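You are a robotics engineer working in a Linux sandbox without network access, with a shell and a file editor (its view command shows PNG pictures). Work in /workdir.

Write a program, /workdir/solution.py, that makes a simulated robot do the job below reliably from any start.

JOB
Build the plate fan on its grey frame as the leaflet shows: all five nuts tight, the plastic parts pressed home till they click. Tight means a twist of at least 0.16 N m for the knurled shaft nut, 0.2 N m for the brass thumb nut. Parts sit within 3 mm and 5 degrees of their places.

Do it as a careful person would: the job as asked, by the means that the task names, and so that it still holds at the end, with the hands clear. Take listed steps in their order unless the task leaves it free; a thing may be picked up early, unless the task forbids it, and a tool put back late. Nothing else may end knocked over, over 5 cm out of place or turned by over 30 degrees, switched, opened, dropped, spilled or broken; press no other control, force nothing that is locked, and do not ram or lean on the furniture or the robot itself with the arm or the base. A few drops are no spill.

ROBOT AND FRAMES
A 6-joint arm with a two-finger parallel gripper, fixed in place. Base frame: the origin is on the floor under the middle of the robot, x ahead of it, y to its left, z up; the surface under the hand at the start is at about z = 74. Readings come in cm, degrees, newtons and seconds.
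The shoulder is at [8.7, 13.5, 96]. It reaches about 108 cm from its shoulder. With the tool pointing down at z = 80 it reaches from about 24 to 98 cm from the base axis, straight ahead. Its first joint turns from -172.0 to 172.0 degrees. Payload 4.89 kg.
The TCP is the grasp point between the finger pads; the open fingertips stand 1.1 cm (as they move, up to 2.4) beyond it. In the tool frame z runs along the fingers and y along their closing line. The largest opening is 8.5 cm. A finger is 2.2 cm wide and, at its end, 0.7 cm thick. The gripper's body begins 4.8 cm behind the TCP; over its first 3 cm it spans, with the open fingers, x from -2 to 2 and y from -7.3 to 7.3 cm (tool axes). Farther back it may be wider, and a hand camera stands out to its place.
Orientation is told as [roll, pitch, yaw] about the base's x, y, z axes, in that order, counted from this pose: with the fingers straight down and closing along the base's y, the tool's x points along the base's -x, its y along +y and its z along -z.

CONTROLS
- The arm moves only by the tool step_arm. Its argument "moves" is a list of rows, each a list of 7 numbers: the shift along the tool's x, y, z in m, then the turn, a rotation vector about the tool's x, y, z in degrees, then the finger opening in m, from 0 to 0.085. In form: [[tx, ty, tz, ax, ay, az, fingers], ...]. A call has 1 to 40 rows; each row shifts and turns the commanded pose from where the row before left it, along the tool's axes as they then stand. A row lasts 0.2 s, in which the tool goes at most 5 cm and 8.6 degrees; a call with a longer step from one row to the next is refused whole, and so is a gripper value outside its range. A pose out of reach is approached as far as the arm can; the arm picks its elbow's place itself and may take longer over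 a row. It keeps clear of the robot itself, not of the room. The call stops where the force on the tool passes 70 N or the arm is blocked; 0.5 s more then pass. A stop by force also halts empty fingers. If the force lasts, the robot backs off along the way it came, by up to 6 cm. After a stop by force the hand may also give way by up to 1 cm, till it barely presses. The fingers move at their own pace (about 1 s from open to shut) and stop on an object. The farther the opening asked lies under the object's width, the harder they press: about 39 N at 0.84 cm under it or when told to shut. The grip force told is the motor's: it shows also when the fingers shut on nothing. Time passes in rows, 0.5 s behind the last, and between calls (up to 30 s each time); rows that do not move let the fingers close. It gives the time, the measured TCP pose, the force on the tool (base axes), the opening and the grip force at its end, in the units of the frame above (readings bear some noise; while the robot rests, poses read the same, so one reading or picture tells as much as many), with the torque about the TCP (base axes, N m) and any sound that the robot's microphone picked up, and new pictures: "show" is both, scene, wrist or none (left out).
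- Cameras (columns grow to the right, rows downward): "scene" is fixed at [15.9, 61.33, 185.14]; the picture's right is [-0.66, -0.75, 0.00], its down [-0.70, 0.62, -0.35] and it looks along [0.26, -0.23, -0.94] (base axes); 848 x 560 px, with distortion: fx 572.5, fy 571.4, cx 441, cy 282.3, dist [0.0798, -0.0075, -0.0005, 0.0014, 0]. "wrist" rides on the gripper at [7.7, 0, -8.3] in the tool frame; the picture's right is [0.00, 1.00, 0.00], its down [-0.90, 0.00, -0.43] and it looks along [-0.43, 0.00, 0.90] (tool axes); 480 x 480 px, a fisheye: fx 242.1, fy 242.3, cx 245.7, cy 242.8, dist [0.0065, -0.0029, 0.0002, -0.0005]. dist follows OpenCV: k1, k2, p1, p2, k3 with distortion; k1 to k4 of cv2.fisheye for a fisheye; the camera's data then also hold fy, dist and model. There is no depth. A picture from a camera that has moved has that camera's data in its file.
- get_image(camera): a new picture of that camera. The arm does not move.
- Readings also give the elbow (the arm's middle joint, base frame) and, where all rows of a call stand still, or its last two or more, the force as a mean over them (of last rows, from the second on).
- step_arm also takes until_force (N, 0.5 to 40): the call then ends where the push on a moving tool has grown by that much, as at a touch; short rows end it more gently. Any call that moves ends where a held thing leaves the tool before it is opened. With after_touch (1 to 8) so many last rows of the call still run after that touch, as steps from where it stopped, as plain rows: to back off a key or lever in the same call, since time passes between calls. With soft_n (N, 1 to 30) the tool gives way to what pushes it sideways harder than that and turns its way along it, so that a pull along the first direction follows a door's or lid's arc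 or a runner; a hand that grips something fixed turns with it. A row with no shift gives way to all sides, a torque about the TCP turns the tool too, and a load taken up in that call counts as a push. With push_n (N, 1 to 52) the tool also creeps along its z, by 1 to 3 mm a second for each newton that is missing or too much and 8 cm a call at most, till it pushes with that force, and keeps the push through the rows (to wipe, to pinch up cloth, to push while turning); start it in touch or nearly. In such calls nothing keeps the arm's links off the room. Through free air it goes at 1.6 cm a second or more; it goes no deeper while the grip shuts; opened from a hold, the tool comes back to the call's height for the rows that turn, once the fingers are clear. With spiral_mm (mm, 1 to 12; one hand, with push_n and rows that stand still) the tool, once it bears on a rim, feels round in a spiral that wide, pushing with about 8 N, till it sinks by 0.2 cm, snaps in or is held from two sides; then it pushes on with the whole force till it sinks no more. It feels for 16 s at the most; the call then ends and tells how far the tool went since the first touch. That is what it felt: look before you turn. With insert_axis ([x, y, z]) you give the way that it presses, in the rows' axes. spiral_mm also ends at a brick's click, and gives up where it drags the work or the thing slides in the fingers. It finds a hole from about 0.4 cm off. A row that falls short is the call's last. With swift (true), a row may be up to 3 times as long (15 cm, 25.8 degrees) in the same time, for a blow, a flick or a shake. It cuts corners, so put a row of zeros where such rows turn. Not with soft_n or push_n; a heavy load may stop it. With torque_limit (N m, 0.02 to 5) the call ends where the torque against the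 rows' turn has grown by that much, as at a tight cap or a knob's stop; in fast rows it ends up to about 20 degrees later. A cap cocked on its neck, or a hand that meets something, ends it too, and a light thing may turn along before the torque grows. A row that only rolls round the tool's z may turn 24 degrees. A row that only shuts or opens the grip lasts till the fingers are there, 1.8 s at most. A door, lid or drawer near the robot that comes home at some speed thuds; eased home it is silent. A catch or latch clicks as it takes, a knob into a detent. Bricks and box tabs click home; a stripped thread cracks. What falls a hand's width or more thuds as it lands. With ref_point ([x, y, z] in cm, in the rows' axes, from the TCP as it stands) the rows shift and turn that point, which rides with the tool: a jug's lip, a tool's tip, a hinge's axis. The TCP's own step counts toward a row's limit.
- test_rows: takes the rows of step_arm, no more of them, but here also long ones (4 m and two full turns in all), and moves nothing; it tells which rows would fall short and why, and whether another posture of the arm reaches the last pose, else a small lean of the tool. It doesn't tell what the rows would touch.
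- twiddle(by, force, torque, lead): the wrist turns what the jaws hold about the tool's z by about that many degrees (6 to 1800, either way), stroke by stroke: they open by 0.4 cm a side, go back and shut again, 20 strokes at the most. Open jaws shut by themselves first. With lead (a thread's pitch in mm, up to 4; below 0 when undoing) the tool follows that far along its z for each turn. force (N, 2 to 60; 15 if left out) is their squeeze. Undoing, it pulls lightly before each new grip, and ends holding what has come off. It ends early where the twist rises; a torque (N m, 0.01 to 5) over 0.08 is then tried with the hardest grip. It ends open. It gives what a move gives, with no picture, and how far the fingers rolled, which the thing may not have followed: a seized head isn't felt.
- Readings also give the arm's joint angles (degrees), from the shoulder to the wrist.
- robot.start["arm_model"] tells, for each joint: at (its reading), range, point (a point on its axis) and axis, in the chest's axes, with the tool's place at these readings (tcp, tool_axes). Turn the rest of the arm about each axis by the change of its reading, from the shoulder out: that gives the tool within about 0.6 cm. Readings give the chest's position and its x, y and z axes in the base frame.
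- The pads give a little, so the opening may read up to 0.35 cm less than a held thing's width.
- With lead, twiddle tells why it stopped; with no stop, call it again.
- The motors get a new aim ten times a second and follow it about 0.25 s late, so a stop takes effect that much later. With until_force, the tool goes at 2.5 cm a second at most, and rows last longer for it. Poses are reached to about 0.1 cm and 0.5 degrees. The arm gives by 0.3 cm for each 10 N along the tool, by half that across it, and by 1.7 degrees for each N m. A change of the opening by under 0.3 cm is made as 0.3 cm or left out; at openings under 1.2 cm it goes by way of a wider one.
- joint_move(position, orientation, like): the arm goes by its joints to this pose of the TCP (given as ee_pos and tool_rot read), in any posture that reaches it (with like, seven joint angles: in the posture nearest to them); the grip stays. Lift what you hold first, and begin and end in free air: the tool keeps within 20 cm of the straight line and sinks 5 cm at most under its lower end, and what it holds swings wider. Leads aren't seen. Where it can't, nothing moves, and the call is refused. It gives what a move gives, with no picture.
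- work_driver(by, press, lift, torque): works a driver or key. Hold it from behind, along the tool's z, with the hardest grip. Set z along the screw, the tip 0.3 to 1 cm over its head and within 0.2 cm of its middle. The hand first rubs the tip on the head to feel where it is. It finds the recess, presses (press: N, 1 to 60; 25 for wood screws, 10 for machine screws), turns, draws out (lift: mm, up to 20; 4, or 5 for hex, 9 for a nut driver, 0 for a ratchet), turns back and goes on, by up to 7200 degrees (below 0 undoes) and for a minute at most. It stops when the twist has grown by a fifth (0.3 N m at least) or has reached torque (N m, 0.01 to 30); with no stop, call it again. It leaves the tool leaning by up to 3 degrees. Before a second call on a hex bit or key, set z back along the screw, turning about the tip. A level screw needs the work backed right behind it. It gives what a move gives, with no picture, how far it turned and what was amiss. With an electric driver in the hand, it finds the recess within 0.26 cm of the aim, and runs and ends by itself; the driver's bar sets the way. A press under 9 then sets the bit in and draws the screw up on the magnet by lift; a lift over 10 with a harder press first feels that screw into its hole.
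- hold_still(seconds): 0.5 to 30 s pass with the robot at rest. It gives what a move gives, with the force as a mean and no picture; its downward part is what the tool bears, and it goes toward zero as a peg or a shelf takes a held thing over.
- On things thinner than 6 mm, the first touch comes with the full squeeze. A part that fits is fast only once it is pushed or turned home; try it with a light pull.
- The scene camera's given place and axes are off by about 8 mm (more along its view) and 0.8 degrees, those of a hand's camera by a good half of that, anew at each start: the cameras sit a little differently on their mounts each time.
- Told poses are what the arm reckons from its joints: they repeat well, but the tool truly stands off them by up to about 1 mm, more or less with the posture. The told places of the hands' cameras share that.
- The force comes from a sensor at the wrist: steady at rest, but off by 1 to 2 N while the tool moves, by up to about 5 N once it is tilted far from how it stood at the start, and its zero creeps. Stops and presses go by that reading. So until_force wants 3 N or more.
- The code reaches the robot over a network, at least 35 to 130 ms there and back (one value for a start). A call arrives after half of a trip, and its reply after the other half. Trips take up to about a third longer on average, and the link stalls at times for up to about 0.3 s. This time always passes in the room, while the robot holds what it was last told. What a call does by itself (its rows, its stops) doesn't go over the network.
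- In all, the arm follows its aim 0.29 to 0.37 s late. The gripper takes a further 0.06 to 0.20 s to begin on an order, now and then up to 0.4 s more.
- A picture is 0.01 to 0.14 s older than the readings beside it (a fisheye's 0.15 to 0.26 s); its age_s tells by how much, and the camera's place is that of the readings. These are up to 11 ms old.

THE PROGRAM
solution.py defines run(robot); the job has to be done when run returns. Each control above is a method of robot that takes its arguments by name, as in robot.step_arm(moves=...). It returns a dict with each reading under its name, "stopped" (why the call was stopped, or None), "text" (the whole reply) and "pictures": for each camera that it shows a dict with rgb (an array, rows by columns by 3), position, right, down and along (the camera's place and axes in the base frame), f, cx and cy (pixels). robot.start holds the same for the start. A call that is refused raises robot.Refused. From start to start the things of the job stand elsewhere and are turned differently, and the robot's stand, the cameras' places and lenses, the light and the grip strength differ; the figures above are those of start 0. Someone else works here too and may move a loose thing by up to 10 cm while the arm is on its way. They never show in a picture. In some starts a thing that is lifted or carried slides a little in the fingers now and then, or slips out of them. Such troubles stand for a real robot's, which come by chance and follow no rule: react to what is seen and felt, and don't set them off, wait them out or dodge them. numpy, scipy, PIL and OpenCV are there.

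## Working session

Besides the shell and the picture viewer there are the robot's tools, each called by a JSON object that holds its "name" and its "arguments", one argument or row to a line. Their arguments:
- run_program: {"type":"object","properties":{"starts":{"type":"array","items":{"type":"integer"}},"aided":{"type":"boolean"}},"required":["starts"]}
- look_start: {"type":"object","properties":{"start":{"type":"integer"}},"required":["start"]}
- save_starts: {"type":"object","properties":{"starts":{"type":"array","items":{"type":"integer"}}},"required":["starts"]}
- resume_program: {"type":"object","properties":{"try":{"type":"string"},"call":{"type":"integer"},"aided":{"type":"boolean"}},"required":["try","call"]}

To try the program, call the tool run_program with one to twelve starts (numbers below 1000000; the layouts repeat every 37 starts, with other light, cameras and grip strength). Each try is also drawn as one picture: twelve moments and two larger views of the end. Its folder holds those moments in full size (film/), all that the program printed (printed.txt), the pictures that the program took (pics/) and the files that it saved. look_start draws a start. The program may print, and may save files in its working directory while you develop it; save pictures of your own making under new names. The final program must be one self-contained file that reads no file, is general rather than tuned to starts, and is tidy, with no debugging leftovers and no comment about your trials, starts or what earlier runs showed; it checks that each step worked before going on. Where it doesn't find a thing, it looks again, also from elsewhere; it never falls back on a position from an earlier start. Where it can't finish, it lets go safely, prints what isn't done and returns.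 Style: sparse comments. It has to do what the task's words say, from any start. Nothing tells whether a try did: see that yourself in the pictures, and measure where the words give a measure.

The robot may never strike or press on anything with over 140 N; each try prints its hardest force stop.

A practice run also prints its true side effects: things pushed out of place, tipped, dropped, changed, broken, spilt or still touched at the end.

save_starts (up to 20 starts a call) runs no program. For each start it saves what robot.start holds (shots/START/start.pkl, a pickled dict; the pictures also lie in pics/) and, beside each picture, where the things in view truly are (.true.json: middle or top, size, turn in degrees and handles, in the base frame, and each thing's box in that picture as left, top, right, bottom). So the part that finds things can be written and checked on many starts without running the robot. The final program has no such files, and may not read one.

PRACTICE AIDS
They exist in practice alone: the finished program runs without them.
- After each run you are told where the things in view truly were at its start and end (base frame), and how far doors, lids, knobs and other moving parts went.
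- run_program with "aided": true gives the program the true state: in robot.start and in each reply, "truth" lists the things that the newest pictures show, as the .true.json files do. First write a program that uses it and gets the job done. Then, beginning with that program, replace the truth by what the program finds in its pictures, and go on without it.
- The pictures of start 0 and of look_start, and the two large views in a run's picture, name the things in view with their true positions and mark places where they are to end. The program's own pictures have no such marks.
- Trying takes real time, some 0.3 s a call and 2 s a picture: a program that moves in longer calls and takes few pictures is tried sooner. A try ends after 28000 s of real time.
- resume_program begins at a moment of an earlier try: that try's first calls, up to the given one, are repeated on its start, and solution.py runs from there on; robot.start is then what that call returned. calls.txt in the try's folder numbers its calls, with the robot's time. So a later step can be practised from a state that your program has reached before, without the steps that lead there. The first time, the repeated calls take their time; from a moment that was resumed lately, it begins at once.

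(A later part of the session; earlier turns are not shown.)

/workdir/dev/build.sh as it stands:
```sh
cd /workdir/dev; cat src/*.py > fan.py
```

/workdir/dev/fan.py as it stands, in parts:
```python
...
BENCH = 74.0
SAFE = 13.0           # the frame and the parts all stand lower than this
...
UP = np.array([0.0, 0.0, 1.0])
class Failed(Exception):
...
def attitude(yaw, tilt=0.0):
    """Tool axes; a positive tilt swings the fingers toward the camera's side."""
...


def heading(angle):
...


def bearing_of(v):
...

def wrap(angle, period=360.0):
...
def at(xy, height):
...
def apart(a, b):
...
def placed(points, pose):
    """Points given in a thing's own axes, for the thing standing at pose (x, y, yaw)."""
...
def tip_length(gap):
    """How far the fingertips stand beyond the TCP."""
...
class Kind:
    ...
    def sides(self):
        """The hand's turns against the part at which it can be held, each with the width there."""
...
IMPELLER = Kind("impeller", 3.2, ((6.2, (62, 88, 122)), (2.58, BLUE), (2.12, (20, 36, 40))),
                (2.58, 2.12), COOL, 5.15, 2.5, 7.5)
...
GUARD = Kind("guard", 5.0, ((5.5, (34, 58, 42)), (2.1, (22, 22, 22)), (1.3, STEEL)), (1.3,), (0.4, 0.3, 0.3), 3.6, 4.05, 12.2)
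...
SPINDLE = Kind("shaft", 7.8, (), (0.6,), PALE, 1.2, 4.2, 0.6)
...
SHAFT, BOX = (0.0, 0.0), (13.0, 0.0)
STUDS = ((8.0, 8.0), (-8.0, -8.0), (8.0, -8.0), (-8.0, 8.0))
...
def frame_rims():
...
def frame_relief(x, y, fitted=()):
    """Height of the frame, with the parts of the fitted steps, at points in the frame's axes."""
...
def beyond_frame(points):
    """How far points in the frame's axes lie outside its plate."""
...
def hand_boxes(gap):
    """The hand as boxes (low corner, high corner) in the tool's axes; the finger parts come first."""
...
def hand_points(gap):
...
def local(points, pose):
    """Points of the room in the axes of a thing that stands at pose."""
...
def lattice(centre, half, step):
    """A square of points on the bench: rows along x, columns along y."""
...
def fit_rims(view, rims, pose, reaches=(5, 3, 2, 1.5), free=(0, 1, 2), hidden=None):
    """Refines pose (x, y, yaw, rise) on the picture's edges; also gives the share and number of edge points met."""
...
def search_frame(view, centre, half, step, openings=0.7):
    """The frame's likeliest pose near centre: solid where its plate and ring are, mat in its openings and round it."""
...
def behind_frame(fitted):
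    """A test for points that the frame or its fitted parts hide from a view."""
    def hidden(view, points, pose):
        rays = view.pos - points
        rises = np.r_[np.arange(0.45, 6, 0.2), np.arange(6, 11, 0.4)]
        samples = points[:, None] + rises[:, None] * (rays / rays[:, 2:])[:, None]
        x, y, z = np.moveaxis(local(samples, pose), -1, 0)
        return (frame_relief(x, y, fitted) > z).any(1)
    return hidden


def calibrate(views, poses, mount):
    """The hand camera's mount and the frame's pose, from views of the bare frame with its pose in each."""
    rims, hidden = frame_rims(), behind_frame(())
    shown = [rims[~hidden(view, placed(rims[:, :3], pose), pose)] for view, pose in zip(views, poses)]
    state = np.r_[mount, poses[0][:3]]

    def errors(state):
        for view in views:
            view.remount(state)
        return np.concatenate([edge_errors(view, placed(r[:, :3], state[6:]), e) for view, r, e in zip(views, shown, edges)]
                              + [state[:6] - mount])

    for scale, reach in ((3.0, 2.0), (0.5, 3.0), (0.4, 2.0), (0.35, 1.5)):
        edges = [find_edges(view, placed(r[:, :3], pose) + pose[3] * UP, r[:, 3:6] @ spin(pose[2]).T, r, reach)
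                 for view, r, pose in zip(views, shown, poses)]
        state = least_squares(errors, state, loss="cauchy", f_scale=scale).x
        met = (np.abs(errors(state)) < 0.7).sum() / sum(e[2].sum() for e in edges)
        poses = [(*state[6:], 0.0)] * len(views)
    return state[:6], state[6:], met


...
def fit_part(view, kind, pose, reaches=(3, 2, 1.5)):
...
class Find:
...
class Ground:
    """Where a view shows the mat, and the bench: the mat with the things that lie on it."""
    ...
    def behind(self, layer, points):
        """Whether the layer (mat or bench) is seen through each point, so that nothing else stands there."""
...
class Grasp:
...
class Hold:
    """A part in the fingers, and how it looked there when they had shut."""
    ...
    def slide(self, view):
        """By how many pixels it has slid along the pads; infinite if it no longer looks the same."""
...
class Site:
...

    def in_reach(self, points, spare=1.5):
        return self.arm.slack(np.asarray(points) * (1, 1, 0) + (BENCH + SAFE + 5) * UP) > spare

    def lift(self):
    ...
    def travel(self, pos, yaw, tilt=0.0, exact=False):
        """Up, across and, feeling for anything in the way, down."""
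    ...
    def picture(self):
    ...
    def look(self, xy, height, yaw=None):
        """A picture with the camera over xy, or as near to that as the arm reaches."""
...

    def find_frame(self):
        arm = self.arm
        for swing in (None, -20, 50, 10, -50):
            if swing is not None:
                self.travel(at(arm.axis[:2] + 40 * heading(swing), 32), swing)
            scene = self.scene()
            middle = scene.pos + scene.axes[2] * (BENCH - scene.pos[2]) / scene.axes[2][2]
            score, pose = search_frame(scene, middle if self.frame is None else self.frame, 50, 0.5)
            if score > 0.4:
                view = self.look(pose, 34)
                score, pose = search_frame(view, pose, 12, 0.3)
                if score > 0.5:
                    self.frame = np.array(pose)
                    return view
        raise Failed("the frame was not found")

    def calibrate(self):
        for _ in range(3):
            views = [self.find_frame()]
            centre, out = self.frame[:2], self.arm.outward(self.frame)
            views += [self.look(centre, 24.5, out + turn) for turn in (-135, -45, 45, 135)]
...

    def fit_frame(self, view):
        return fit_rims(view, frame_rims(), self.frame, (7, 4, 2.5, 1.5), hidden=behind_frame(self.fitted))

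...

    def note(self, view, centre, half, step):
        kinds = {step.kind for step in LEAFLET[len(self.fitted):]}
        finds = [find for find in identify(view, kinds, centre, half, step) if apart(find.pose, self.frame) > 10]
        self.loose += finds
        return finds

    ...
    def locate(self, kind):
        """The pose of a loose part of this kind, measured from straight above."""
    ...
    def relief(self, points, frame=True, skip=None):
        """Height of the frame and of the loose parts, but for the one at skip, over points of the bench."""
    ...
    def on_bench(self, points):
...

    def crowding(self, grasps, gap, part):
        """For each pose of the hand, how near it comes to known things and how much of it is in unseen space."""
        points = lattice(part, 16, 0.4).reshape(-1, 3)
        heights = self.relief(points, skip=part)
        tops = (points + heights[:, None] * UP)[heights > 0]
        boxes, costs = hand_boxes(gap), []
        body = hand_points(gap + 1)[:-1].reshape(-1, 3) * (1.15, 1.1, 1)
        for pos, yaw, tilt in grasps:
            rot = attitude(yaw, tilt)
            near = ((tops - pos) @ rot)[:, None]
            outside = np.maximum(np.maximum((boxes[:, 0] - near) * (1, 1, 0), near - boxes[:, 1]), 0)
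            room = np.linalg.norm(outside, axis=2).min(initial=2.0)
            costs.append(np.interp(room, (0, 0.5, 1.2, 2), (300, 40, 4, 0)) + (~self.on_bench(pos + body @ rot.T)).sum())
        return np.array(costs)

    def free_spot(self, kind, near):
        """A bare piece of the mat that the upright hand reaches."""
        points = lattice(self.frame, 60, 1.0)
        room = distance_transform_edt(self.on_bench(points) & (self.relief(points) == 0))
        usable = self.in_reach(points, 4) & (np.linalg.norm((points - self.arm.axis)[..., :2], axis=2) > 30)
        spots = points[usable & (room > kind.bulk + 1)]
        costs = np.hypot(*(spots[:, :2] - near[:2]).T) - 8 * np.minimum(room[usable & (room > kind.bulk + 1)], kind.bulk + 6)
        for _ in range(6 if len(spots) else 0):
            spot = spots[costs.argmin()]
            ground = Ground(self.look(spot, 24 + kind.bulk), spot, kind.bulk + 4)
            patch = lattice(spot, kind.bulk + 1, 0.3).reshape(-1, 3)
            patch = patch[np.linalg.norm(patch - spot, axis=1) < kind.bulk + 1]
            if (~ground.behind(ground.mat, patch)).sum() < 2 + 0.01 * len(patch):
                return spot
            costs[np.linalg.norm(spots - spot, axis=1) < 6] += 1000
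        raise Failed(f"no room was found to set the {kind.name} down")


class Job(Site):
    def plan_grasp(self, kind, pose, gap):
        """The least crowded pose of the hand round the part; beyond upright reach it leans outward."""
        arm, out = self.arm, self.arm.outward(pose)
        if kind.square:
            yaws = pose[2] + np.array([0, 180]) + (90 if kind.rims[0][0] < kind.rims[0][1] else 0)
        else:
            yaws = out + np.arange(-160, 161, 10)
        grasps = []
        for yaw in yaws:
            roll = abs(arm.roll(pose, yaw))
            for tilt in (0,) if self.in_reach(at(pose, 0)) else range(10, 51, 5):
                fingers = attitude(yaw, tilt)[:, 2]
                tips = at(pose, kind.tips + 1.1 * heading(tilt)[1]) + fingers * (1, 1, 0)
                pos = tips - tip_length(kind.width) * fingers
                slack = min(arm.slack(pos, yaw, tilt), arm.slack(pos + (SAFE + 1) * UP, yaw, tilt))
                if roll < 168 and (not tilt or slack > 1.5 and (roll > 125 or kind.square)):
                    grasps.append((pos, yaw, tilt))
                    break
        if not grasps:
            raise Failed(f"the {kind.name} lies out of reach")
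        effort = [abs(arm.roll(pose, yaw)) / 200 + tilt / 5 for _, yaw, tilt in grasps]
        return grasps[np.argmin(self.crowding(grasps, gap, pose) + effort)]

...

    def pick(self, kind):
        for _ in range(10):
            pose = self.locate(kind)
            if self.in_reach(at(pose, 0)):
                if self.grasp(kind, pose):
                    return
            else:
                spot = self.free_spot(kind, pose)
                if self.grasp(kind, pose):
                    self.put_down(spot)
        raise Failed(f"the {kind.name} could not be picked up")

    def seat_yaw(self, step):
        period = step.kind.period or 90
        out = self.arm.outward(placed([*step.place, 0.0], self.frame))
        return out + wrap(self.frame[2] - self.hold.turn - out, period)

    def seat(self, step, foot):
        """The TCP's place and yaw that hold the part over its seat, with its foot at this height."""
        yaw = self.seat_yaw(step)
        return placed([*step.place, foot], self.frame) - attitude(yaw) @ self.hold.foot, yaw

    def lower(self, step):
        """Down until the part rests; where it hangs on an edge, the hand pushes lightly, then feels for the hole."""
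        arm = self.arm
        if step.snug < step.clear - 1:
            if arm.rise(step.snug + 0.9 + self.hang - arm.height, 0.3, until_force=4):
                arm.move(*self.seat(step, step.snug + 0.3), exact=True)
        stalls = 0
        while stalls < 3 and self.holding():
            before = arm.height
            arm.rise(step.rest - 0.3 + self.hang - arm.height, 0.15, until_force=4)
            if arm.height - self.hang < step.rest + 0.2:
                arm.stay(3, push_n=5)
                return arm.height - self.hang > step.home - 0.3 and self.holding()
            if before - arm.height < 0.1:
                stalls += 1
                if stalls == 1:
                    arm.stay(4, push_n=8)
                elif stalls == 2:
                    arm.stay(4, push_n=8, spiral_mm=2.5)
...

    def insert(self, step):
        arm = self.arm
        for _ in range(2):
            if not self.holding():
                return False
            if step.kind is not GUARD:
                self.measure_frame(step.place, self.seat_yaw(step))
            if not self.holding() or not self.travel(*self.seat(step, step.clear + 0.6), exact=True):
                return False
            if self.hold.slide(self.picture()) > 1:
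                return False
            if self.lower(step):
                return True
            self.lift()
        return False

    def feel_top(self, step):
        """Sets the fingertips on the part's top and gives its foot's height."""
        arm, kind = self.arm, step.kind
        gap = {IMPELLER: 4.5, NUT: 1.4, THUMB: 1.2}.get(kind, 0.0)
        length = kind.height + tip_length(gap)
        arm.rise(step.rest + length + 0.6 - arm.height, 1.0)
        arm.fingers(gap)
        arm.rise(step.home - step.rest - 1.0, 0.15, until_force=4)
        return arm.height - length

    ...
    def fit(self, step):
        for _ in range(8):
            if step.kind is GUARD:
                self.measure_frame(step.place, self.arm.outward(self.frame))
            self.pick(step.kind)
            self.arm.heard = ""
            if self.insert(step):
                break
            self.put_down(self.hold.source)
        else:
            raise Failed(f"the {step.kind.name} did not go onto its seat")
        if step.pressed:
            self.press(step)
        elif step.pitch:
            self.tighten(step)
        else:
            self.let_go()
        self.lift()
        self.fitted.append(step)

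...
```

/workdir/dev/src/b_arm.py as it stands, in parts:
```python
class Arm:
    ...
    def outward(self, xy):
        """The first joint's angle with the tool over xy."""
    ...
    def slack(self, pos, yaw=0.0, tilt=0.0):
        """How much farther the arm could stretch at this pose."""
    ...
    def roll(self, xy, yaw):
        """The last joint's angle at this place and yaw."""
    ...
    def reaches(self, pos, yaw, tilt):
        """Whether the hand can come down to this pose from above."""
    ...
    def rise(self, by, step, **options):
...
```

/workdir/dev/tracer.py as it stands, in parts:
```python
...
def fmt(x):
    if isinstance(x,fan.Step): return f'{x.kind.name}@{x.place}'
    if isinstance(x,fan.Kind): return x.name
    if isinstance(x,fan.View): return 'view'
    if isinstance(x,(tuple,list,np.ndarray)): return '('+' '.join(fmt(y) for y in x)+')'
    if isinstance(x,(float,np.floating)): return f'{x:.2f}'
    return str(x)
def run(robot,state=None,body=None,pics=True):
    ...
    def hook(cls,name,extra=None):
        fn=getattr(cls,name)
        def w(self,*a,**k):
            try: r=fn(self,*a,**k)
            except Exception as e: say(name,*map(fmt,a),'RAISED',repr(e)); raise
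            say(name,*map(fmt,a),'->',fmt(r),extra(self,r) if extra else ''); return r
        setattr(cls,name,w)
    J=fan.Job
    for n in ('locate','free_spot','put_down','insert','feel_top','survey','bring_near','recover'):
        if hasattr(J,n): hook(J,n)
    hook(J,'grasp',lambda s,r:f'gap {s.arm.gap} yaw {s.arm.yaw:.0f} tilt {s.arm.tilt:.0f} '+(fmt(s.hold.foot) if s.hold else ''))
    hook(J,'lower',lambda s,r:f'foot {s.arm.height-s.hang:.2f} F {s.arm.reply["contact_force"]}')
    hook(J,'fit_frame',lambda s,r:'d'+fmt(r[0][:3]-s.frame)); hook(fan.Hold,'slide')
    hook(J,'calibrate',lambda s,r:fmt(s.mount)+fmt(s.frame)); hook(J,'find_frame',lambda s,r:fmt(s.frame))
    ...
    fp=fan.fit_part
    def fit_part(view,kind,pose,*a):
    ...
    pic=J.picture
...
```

```bash
cd /workdir/dev; cat > ed.py <<'E'
def sub(f,a,b):
    f='/workdir/dev/src/'+f; s=open(f).read(); assert s.count(a)==1,(f,a,s.count(a)); open(f,'w').write(s.replace(a,b))
def between(f,a,b,new):
    f='/workdir/dev/src/'+f; s=open(f).read(); assert s.count(a)==1,(f,a,s.count(a)); i=s.index(a); j=s.index(b,i) if b else len(s); open(f,'w').write(s[:i]+new+s[j:])
A,M,B,C,D,J='a_head.py','a_models.py','b_arm.py','c_view.py','d_site.py','e_job.py'
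E
python3 - <<'E'
from ed import *
sub(C,'''    """A test for points that the frame or its fitted parts hide from a view."""
''','''    """A test for points that the frame or its fitted parts hide from a view; the guard is seen through."""
    solid = [step for step in fitted if step.kind is not GUARD]

''')
sub(C,'frame_relief(x, y, fitted) > z','frame_relief(x, y, solid) > z')
sub(D,'''    def in_reach''','''    def has(self, kind):
        return any(step.kind is kind for step in self.fitted)

    def in_reach''')
between(D,'    def find_frame','    def calibrate','''    def find_frame(self):
        """Where it last stood, else where the scene camera sees it, with the arm swung out of the way."""
        arm, guess = self.arm, self.frame
        openings = 0.0 if self.has(IMPELLER) else 0.7
        for swing in (None, -20, 50, 10, -50, None):
            if guess is not None:
                view = self.look(guess, 34)
                score, pose = search_frame(view, guess, 14, 0.3, openings)
                if score > 0.48:
                    self.frame = np.array(pose)
                    return view
            if swing is not None:
                self.travel(at(arm.axis[:2] + 40 * heading(swing), 32), swing)
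            scene = self.scene()
            middle = scene.pos + scene.axes[2] * (BENCH - scene.pos[2]) / scene.axes[2][2]
            score, pose = search_frame(scene, middle, 50, 0.5, openings)
            guess = pose if score > 0.35 else None
        raise Failed("the frame was not found")

''')
between(D,'    def fit_frame','    def note','''    def fit_frame(self, view, reaches=(7, 4, 2.5, 1.5)):
        pose, share, met = fit_rims(view, frame_rims(), self.frame, reaches, hidden=behind_frame(self.fitted))
        return pose[:3], share, met

    def measure_frame(self, place):
        """The frame lies loose, so it is measured anew for every part."""
        guarded = self.has(GUARD)
        for _ in range(3):
            xy = placed([*place, 0.0], self.frame) if guarded else self.frame
            out = self.arm.outward(xy)
            yaw = bearing_of(xy[:2] - self.frame[:2]) + 90 if guarded else self.frame[2]
            yaw = out + wrap(yaw - out, 180 if guarded else 90)
            for turn in (0, 90, 180):
                pose, share, met = self.fit_frame(self.look(xy, 24.5, yaw + turn))
                if share > (0.35 if guarded else 0.65) and met > 70:
                    self.frame = pose
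                    return
                if share < 0.2:
                    break
            self.frame = self.fit_frame(self.find_frame())[0]
        raise Failed("the frame could not be measured")

    def frame_stayed(self, view, place):
        pose, share, _ = self.fit_frame(view, (3, 2, 1.5))
        return share > 0.27 and apart(*(placed([*place, 0.0], p) for p in (pose, self.frame))) < 0.2

''')
between(D,'    def crowding','    def free_spot','''    def crowding(self, grasps, part):
        """For each grasp, how near the hand comes to known things and how much of it is in unseen space."""
        points = lattice(part, 18, 0.4).reshape(-1, 3)
        heights = self.relief(points, skip=part)
        tops = (points + heights[:, None] * UP)[heights > 0]
        costs = []
        for grasp in grasps:
            boxes, rot = hand_boxes(grasp.gap), attitude(grasp.yaw, grasp.tilt)
            body = hand_points(grasp.gap + 1)[:-1].reshape(-1, 3) * (1.15, 1.1, 1)
            near = ((tops - grasp.pos) @ rot)[:, None]
            outside = np.maximum(np.maximum((boxes[:, 0] - near) * (1, 1, 0), near - boxes[:, 1]), 0)
            room = np.linalg.norm(outside, axis=2).min(initial=2.0)
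            unseen = (~self.on_bench(grasp.pos + body @ rot.T)).sum()
            costs.append(np.interp(room, (0, 0.5, 1.2, 2), (300, 40, 4, 0)) + min(unseen, 100))
        return np.array(costs)

    def easiest(self, grasps, part):
        """The least crowded of the grasps that the arm reaches, upright if that can be."""
        arm = self.arm
        grasps = [grasp for grasp in grasps if abs(arm.roll(grasp.pos, grasp.yaw)) < 166 and
                  min(arm.slack(grasp.pos + rise * UP, grasp.yaw, grasp.tilt) for rise in (0, SAFE + 1)) > 1.2]
        effort = [abs(arm.roll(grasp.pos, grasp.yaw)) / 200 + (100 + grasp.tilt if grasp.tilt else 0) for grasp in grasps]
        for i in np.argsort(self.crowding(grasps, part) + effort):
            if arm.reaches(*grasps[i].pose):
                return grasps[i]
        return None

''')
sub(D,'axis=2) > 30)','axis=2) > 38)')
between(J,'    def plan_grasp','    def pick','''    def plan_grasp(self, kind, pose, foot=0.0):
        """Where the upright hand cannot get at a part, it leans."""
        for tilts in ((0,), (0, 15, 25, 35, 45, 52)):
            grasps = []
            for tilt in tilts:
                for turn, width in kind.sides():
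                    fingers = attitude(pose[2] + turn, tilt)[:, 2]
                    tips = at(pose, foot + kind.tips + 1.1 * heading(tilt)[1]) + fingers * (1, 1, 0)
                    if width == kind.width or tilt and width < 7:
                        grasps.append(Grasp(tips - tip_length(width) * fingers, pose[2] + turn, tilt, width))
            grasp = self.easiest(grasps, pose)
            if grasp and (len(tilts) > 1 or self.crowding([grasp], pose)[0] < 150):
                return grasp
        raise Failed(f"the {kind.name} lies out of reach")

    def hover(self, kind, grasp):
        self.arm.fingers(grasp.gap)
        return self.travel(grasp.pos + (kind.height - kind.tips + 0.8) * UP, grasp.yaw, grasp.tilt, exact=True)

    def close_on(self, grasp):
        arm = self.arm
        if not arm.rise(grasp.pos[2] - arm.pos[2], 0.3, until_force=5):
            return False
        arm.fingers(grasp.width - 1.5)
        if abs(arm.gap - grasp.width) < 0.35:
            return True
        arm.fingers(grasp.gap)
        return False

    def grasp(self, kind, pose, grasp):
        if not self.hover(kind, grasp):
            return False
        seen, share = fit_part(self.picture(), kind, pose, (5, 3, 2, 1.5))
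        if share < 0.25 or apart(seen, pose) > (0.5 if grasp.tilt else 0.25) or not self.close_on(grasp):
            return False
        self.hold = Hold(kind, pose, grasp, self.arm, self.picture())
        self.loose = [find for find in self.loose if apart(find.pose, pose) > 2]
        self.lift()
        return True

    def holding(self):
        return abs(self.arm.gap - self.hold.grasp.width) < 0.5

    def let_go(self):
        self.arm.fingers(self.hold.grasp.width + 1.0)
        self.hold = None

    def put_down(self, spot=None):
        """Sets the held part on the bench at spot, or else where it was taken from."""
        hold, taken = self.hold, self.hold.grasp
        grasp = None if spot is None else self.easiest(
            [Grasp(spot - attitude(yaw, taken.tilt) @ hold.foot, yaw, taken.tilt, taken.width) for yaw in range(0, 360, 15)], spot)
        if grasp is None:
            grasp, spot = taken, hold.source
        if self.holding() and self.travel(grasp.pos + 2.5 * UP, grasp.yaw, grasp.tilt):
            self.arm.rise(-3.0, 0.15, until_force=4)
        self.loose.append(Find(hold.kind, (*spot[:2], 0.0), 1.0))
        self.let_go()
        self.lift()

''')
between(J,'    def pick','    def seat_yaw','''    def pick(self, kind):
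        """A part that only the leaning hand gets at is first set down where the upright hand does."""
        for _ in range(10):
            pose = self.locate(kind)
            grasp = self.plan_grasp(kind, pose)
            spot = self.free_spot(kind, pose) if grasp.tilt else None
            if self.grasp(kind, pose, grasp):
                if spot is None:
                    return
                self.put_down(spot)
        raise Failed(f"the {kind.name} could not be picked up")

    def way_nearer(self, places):
        """The shortest slide of the frame over bare mat that brings these places on it into reach."""
        home = bearing_of(self.arm.axis[:2] - self.frame[:2])
        grounds = [Ground(self.look(self.frame[:2] + 17 * heading(home + turn), 30), self.frame, 48) for turn in (-80, 0, 80)]
        points = lattice(self.frame, 42, 0.5).reshape(-1, 3)
        points = points[~np.any([ground.behind(ground.mat, points) for ground in grounds], axis=0)]
        points = points[beyond_frame(local(points, self.frame)) > 0.7]
        weights = np.where(self.on_bench(points), 1.0, 10.0)
        ways = []
        for turn in range(-80, 81, 8):
            swept = np.zeros(len(points), bool)
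            for length in range(1, 26):
                shift = length * np.r_[heading(home + turn), 0.0]
                swept |= beyond_frame(local(points - shift, self.frame)) < min(0.2 * length, 2.0)
                if self.in_reach(placed(places, self.frame) + shift, 2.5).all():
                    ways.append((length + 3 * weights[swept].sum(), shift))
                    break
        if not ways:
            raise Failed("the frame stands out of reach")
        return min(ways, key=lambda way: way[0])[1]

    def bring_near(self, step):
        """Slides the frame, held at its axis, until the upright hand reaches the step's seat."""
        places = [(*place, 0.0) for place in (STUDS if step.place in STUDS else [step.place])]
        for _ in range(4):
            self.measure_frame(step.place)
            if self.in_reach(placed(places, self.frame), 1.0).all():
                return
            shift = self.way_nearer(places)
            self.measure_frame(SHAFT)
            kind, foot = [(SPINDLE, 0.0), *((done.kind, done.home) for done in self.fitted if done.place == SHAFT)][-1]
            grasp = self.plan_grasp(kind, self.frame, foot)
            if self.hover(kind, grasp) and self.close_on(grasp):
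                start = self.arm.pos
                self.arm.shift(shift, 0.3, until_force=30)
                self.frame[:2] += (self.arm.pos - start)[:2]
                self.arm.fingers(grasp.gap)
        raise Failed("the frame could not be brought into reach")

''')
between(J,'    def insert','    def feel_top','''    def insert(self, step):
        for _ in range(2):
            if not self.holding() or not self.travel(*self.seat(step, step.clear + 0.6), exact=True):
                return False
            view = self.picture()
            if not self.holding() or self.hold.slide(view) > 1 or not self.frame_stayed(view, step.place):
                return False
            if self.lower(step):
                return True
            if self.holding() and step.kind is not GUARD:
                self.measure_frame(step.place)
        return False

''')
sub(J,'''            if step.kind is GUARD:
                self.measure_frame(step.place, self.arm.outward(self.frame))
''','''            self.bring_near(step)
''')
sub(J,'''                break
            self.put_down(self.hold.source)''','''                break
            self.put_down()''')
sub(J,'self.put_down(self.hold.source)','self.put_down()')
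E
sh build.sh; python3 - <<'E'
s=open('/workdir/dev/tracer.py').read()
s=s.replace("'bring_near','recover'","'way_nearer','recover','plan_grasp','close_on','frame_stayed'").replace("r[0][:3]-s.frame","r[0][:3]-s.frame")
s=s.replace("    if isinstance(x,fan.View)","    if isinstance(x,fan.Grasp): return 'G'+fmt((x.pos-(0,0,74),x.yaw,x.tilt,x.width))\n    if isinstance(x,fan.View)")
open('/workdir/dev/tracer.py','w').write(s)
E
cat > w.sh <<'E'
#!/bin/sh
# w.sh [args for tracer.run]; snapshots the code so that later edits don't disturb a run
cat > /workdir/solution.py <<X
import sys
sys.path.insert(0,'/workdir/dev')
def run(robot):
    import tracer
    tracer.run(robot$1)
X
E
sh w.sh ",state='/workdir/runs/014_start0/state530.pkl'"; python3 -m pyflakes fan.py 2>&1 | head; python3 -c "import fan"; grep -n "search_frame" fan.py
```

```text
python3.13: No module named pyflakes
527:def search_frame(view, centre, half, step, openings=0.7):
756:                score, pose = search_frame(view, guess, 14, 0.3, openings)
764:            score, pose = search_frame(scene, middle, 50, 0.5, openings)
774:            poses = [fit_rims(view, frame_rims(), search_frame(view, centre, 2.5, 0.25)[1], free=(0, 1, 2, 3),
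```

{"name": "resume_program", "arguments": {
  "try": "014_start0",
  "call": 530,
  "aided": true
}}

```text
start 0: the program ran to its end; ended at 2231 s after 182 calls; force stops 0; side effects: none; picture: runs/016_start0/film.png
truly, at the start (base frame, cm): plate fan frame middle [52.4, 38.9, 79.5], turned -90.0 degrees; small stator middle [67.8, 27.6, 75.2], turned 156.0 degrees; sealed bearing middle [32.4, 67.3, 74.5], turned 96.0 degrees; sealed bearing middle [35.0, 18.6, 74.5], turned -179.0 degrees; brass spacer middle [41.5, 57.7, 74.6], turned 90.0 degrees; small rotor middle [40.8, 3.7, 76.9], turned -118.0 degrees; guard sleeve middle [35.6, 57.8, 75.8], turned 22.0 degrees; guard sleeve middle [34.1, 44.0, 75.8], turned 156.0 degrees; guard sleeve middle [31.2, 48.3, 75.8], turned 102.0 degrees; guard sleeve middle [39.3, 64.8, 75.8], turned 145.0 degrees; small wire guard middle [59.5, 66.3, 76.5], turned -1.0 degrees; knurled shaft nut middle [35.9, 23.8, 74.8], turned 87.0 degrees; blue impeller middle [57.3, 14.1, 75.6], turned -88.0 degrees; white nose cap middle [65.0, -6.7, 75.0], turned 142.0 degrees; terminal block middle [38.1, 10.9, 75.1], turned -179.0 degrees; small capacitor middle [34.3, 30.1, 75.3], turned 166.0 degrees
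truly, at the end (base frame, cm): plate fan frame middle [52.3, 38.8, 79.5], turned -90.0 degrees; small rotor middle [52.3, 41.9, 77.8], turned -91.0 degrees; guard sleeve middle [60.4, 34.0, 81.4], turned -148.0 degrees; guard sleeve middle [60.2, 49.9, 81.4], turned 93.0 degrees; guard sleeve middle [44.2, 49.9, 81.4], turned -56.0 degrees; guard sleeve middle [44.3, 33.9, 81.4], turned 93.0 degrees; small wire guard middle [52.3, 41.9, 82.5], turned 1.0 degrees; blue impeller middle [52.3, 41.8, 79.1], turned -89.0 degrees; white nose cap middle [52.3, 41.9, 81.7], turned 162.0 degrees; terminal cover middle [52.4, 28.9, 76.4], turned -90.0 degrees; brass thumb nut middle [60.3, 34.0, 84.3], turned -64.0 degrees; brass thumb nut middle [60.2, 50.0, 84.3], turned -43.0 degrees; brass thumb nut middle [44.3, 33.9, 84.3], turned 129.0 degrees; brass thumb nut middle [44.2, 49.9, 84.3], turned -157.0 degrees; plate fan leaflet middle [85.8, 44.8, 87.3], turned -97.0 degrees
The fan is built.
real 1849s
```

```bash
cd /workdir; cut -c1-170 runs/016_start0/events.txt; grep twid runs/016_start0/log.txt | cut -c1-420 | head -4
```

```text
3 fit_frame view -> ((52.39 41.95 270.33) 0.48 129) d(0.02 0.03 -0.02)
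6 fit_part thumb nut d(0.05 -0.02 0.00) 0.93
6 locate thumb nut -> (34.28 81.59 0.00) 
7 plan_grasp thumb nut (34.28 81.59 0.00) -> G((34.28 81.59 2.68) 60.00 0 2.40) 
15 fit_part thumb nut d(0.00 -0.02 0.00) 0.82
17 close_on G((34.28 81.59 2.68) 60.00 0 2.40) -> True 
19 grasp thumb nut (34.28 81.59 0.00) G((34.28 81.59 2.68) 60.00 0 2.40) -> True gap 2.44 yaw 60 tilt 0 (0.03 0.00 2.67)
23 slide view -> 0 
23 fit_frame view (3 2 1.50) -> ((52.39 41.92 270.34) 0.49 136) d(0.00 -0.03 0.01)
23 frame_stayed view (8.00 8.00) -> True 
25 lower thumb nut@(8.0, 8.0) -> True foot 10.22 F [-2.0, -0.1, 6.8]
25 insert thumb nut@(8.0, 8.0) -> True 
31 feel_top thumb nut@(8.0, 8.0) -> 9.55 
31 tighten thumb nut@(8.0, 8.0) -> None 
32 DONE thumb nut@(8.0, 8.0) real 319s cpu 2s
34 fit_frame view -> ((52.35 41.96 270.33) 0.51 147) d(-0.03 0.01 0.00)
36 fit_part thumb nut d(0.04 0.03 0.00) 0.81
36 locate thumb nut -> (43.43 90.71 0.00) 
40 plan_grasp thumb nut (43.43 90.71 0.00) -> G((42.98 90.33 2.92) 220.00 25 2.40) 
42 free_spot thumb nut (43.43 90.71 0.00) -> (37.35 79.96 74.00) 
47 fit_part thumb nut d(-0.02 0.02 0.00) 0.79
49 close_on G((42.98 90.33 2.92) 220.00 25 2.40) -> True 
51 grasp thumb nut (43.43 90.71 0.00) G((42.98 90.33 2.92) 220.00 25 2.40) -> True gap 2.44 yaw 220 tilt 25 (-0.71 -0.00 2.89)
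60 put_down (37.35 79.96 74.00) -> None 
62 fit_part thumb nut d(-0.03 0.00 0.00) 0.95
62 locate thumb nut -> (37.32 79.96 0.00) 
63 plan_grasp thumb nut (37.32 79.96 0.00) -> G((37.32 79.96 2.68) 60.00 0 2.40) 
68 fit_part thumb nut d(-0.02 -0.00 0.00) 0.84
70 close_on G((37.32 79.96 2.68) 60.00 0 2.40) -> True 
72 grasp thumb nut (37.32 79.96 0.00) G((37.32 79.96 2.68) 60.00 0 2.40) -> True gap 2.44 yaw 60 tilt 0 (-0.01 -0.00 2.75)
79 slide view -> 0 
79 fit_frame view (3 2 1.50) -> ((52.31 41.96 270.43) 0.54 95) d(-0.05 0.00 0.11)
79 frame_stayed view (-8.00 -8.00) -> True 
81 lower thumb nut@(-8.0, -8.0) -> True foot 10.20 F [-1.3, -0.2, 6.2]
81 insert thumb nut@(-8.0, -8.0) -> True 
87 feel_top thumb nut@(-8.0, -8.0) -> 9.54 
87 tighten thumb nut@(-8.0, -8.0) -> None 
88 DONE thumb nut@(-8.0, -8.0) real 723s cpu 3s
90 fit_frame view -> ((52.33 41.92 270.33) 0.45 118) d(-0.02 -0.03 0.00)
93 fit_part thumb nut d(0.03 -0.01 0.00) 1.00
93 locate thumb nut -> (55.99 83.06 0.00) 
96 plan_grasp thumb nut (55.99 83.06 0.00) -> G((55.44 82.86 2.92) 200.00 25 2.40) 
98 free_spot thumb nut (55.99 83.06 0.00) -> (44.33 76.92 74.00) 
106 fit_part thumb nut d(-0.01 0.02 0.00) 0.81
108 close_on G((55.44 82.86 2.92) 200.00 25 2.40) -> True 
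110 grasp thumb nut (55.99 83.06 0.00) G((55.44 82.86 2.92) 200.00 25 2.40) -> True gap 2.44 yaw 200 tilt 25 (-0.72 -0.00 2.96)
119 put_down (44.33 76.92 74.00) -> None 
121 fit_part thumb nut d(-0.05 -0.02 0.00) 0.95
121 locate thumb nut -> (44.29 76.90 0.00) 
122 plan_grasp thumb nut (44.29 76.90 0.00) -> G((44.29 76.90 2.68) 50.00 0 2.40) 
127 fit_part thumb nut d(-0.03 -0.05 0.00) 0.81
129 close_on G((44.29 76.90 2.68) 50.00 0 2.40) -> True 
131 grasp thumb nut (44.29 76.90 0.00) G((44.29 76.90 2.68) 50.00 0 2.40) -> True gap 2.39 yaw 50 tilt -0 (0.02 -0.00 2.69)
139 slide view -> 0 
139 fit_frame view (3 2 1.50) -> ((52.32 41.89 270.44) 0.45 70) d(-0.01 -0.03 0.11)
139 frame_stayed view (8.00 -8.00) -> True 
141 lower thumb nut@(8.0, -8.0) -> True foot 10.23 F [-1.5, 0.1, 5.4]
141 insert thumb nut@(8.0, -8.0) -> True 
147 feel_top thumb nut@(8.0, -8.0) -> 9.54 
147 tighten thumb nut@(8.0, -8.0) -> None 
148 DONE thumb nut@(8.0, -8.0) real 1221s cpu 4s
150 fit_frame view -> ((52.27 41.93 270.23) 0.52 151) d(-0.06 0.00 -0.10)
152 fit_part thumb nut d(-0.03 -0.02 0.00) 1.00
152 locate thumb nut -> (32.83 35.21 0.00) 
153 plan_grasp thumb nut (32.83 35.21 0.00) -> G((32.83 35.21 2.68) 130.00 0 2.40) 
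162 fit_part thumb nut d(0.00 0.01 0.00) 0.83
164 close_on G((32.83 35.21 2.68) 130.00 0 2.40) -> True 
166 grasp thumb nut (32.83 35.21 0.00) G((32.83 35.21 2.68) 130.00 0 2.40) -> True gap 2.44 yaw 130 tilt -0 (-0.04 0.00 2.68)
173 slide view -> 0 
173 fit_frame view (3 2 1.50) -> ((52.26 41.94 270.24) 0.55 151) d(-0.00 0.01 0.01)
173 frame_stayed view (-8.00 8.00) -> True 
175 lower thumb nut@(-8.0, 8.0) -> True foot 10.16 F [-1.4, -0.3, 6.2]
175 insert thumb nut@(-8.0, 8.0) -> True 
181 feel_top thumb nut@(-8.0, 8.0) -> 9.53 
181 tighten thumb nut@(-8.0, 8.0) -> None 
182 DONE thumb nut@(-8.0, 8.0) real 1849s cpu 5s
26 twid  {'by': 1800, 'lead': 1.0, 'torque': 0.29} p[60.41, 33.99, 12.68] r[0.6, -0.4, -129.7] F[-0.4, 0.1, 0.0] M[0.02, -0.08, 0.02] g3.59/0.0 | fingers rolled: 1030.0 | strokes: 7
27 twid  {'by': 1800, 'lead': 1.0, 'torque': 0.29} p[60.45, 34.0, 12.4] r[-0.2, -0.5, -130.1] F[-0.9, -0.0, -0.1] M[0.01, -0.21, 0.05] g3.59/0.0 | fingers rolled: 900.0 | strokes: 6
28 twid  {'by': 1800, 'lead': 1.0, 'torque': 0.29} p[60.45, 34.01, 12.41] r[0.4, 0.4, 76.7] F[-0.4, 1.0, 0.5] M[-0.15, -0.11, 0.02] g3.57/0.0 | fingers rolled: 259.0 | strokes: 5 | stopped: the twist at the wrist rose to the torque asked for
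82 twid  {'by': 1800, 'lead': 1.0, 'torque': 0.29} p[44.33, 49.91, 12.7] r[-0.3, -0.2, -109.7] F[-0.6, 0.5, -0.1] M[-0.03, -0.17, 0.03] g3.59/0.1 | fingers rolled: 1010.0 | strokes: 7
```

View /workdir/runs/016_start0/film.png

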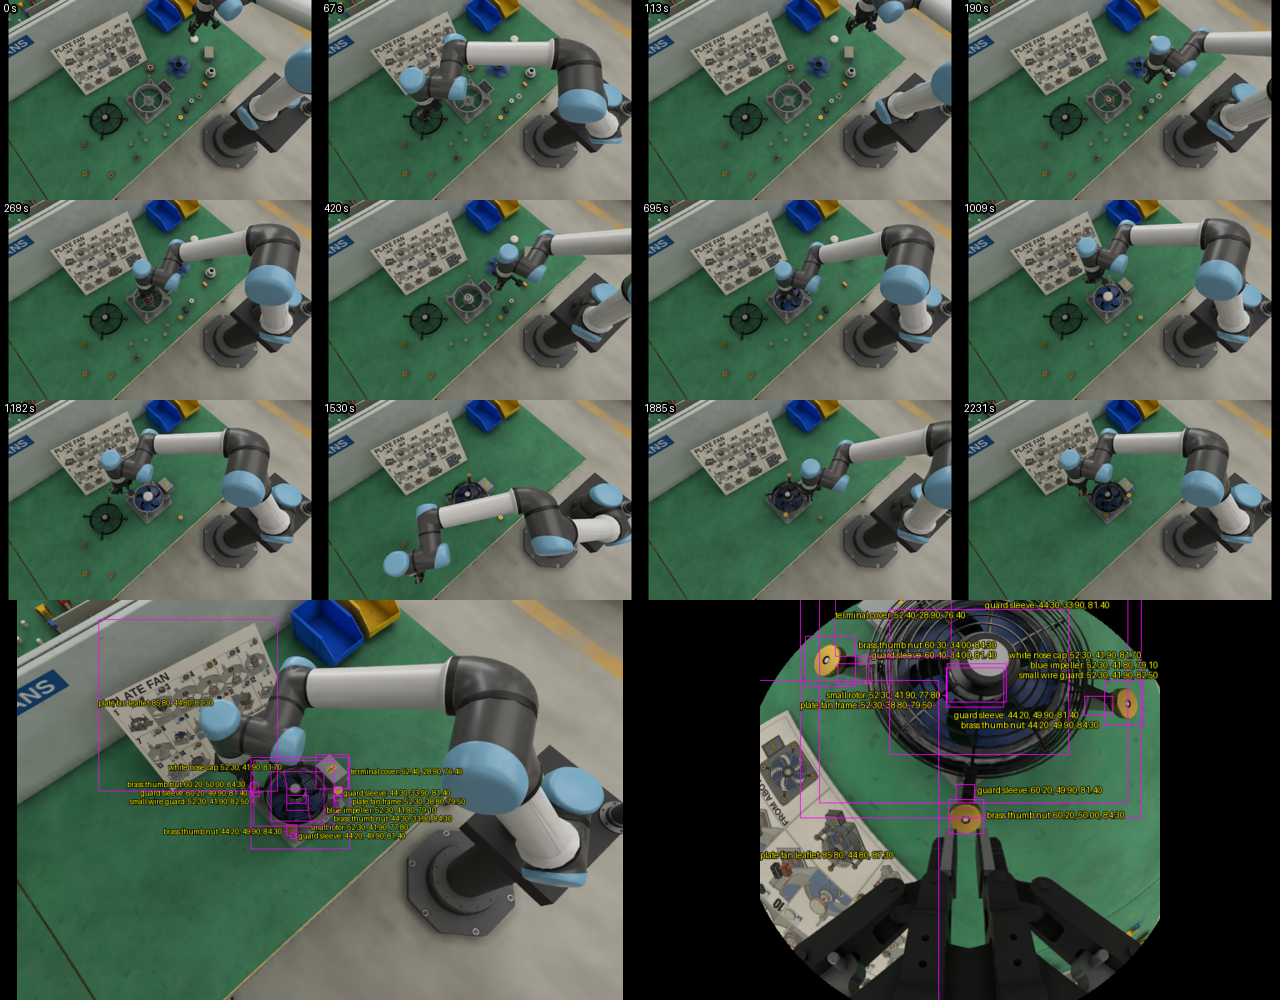

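```bash
cd /workdir/dev; python3 - <<'E'
from ed import *
sub(J,'''            self.put_down()
        self.lift()

''','''            self.put_down()
        self.lift()
        self.arm.rise(8.0, 2.0)

''')
E
sh build.sh; sh w.sh; cat ../solution.py
```

```text
import sys
sys.path.insert(0,'/workdir/dev')
def run(robot):
    import tracer
    tracer.run(robot)
```

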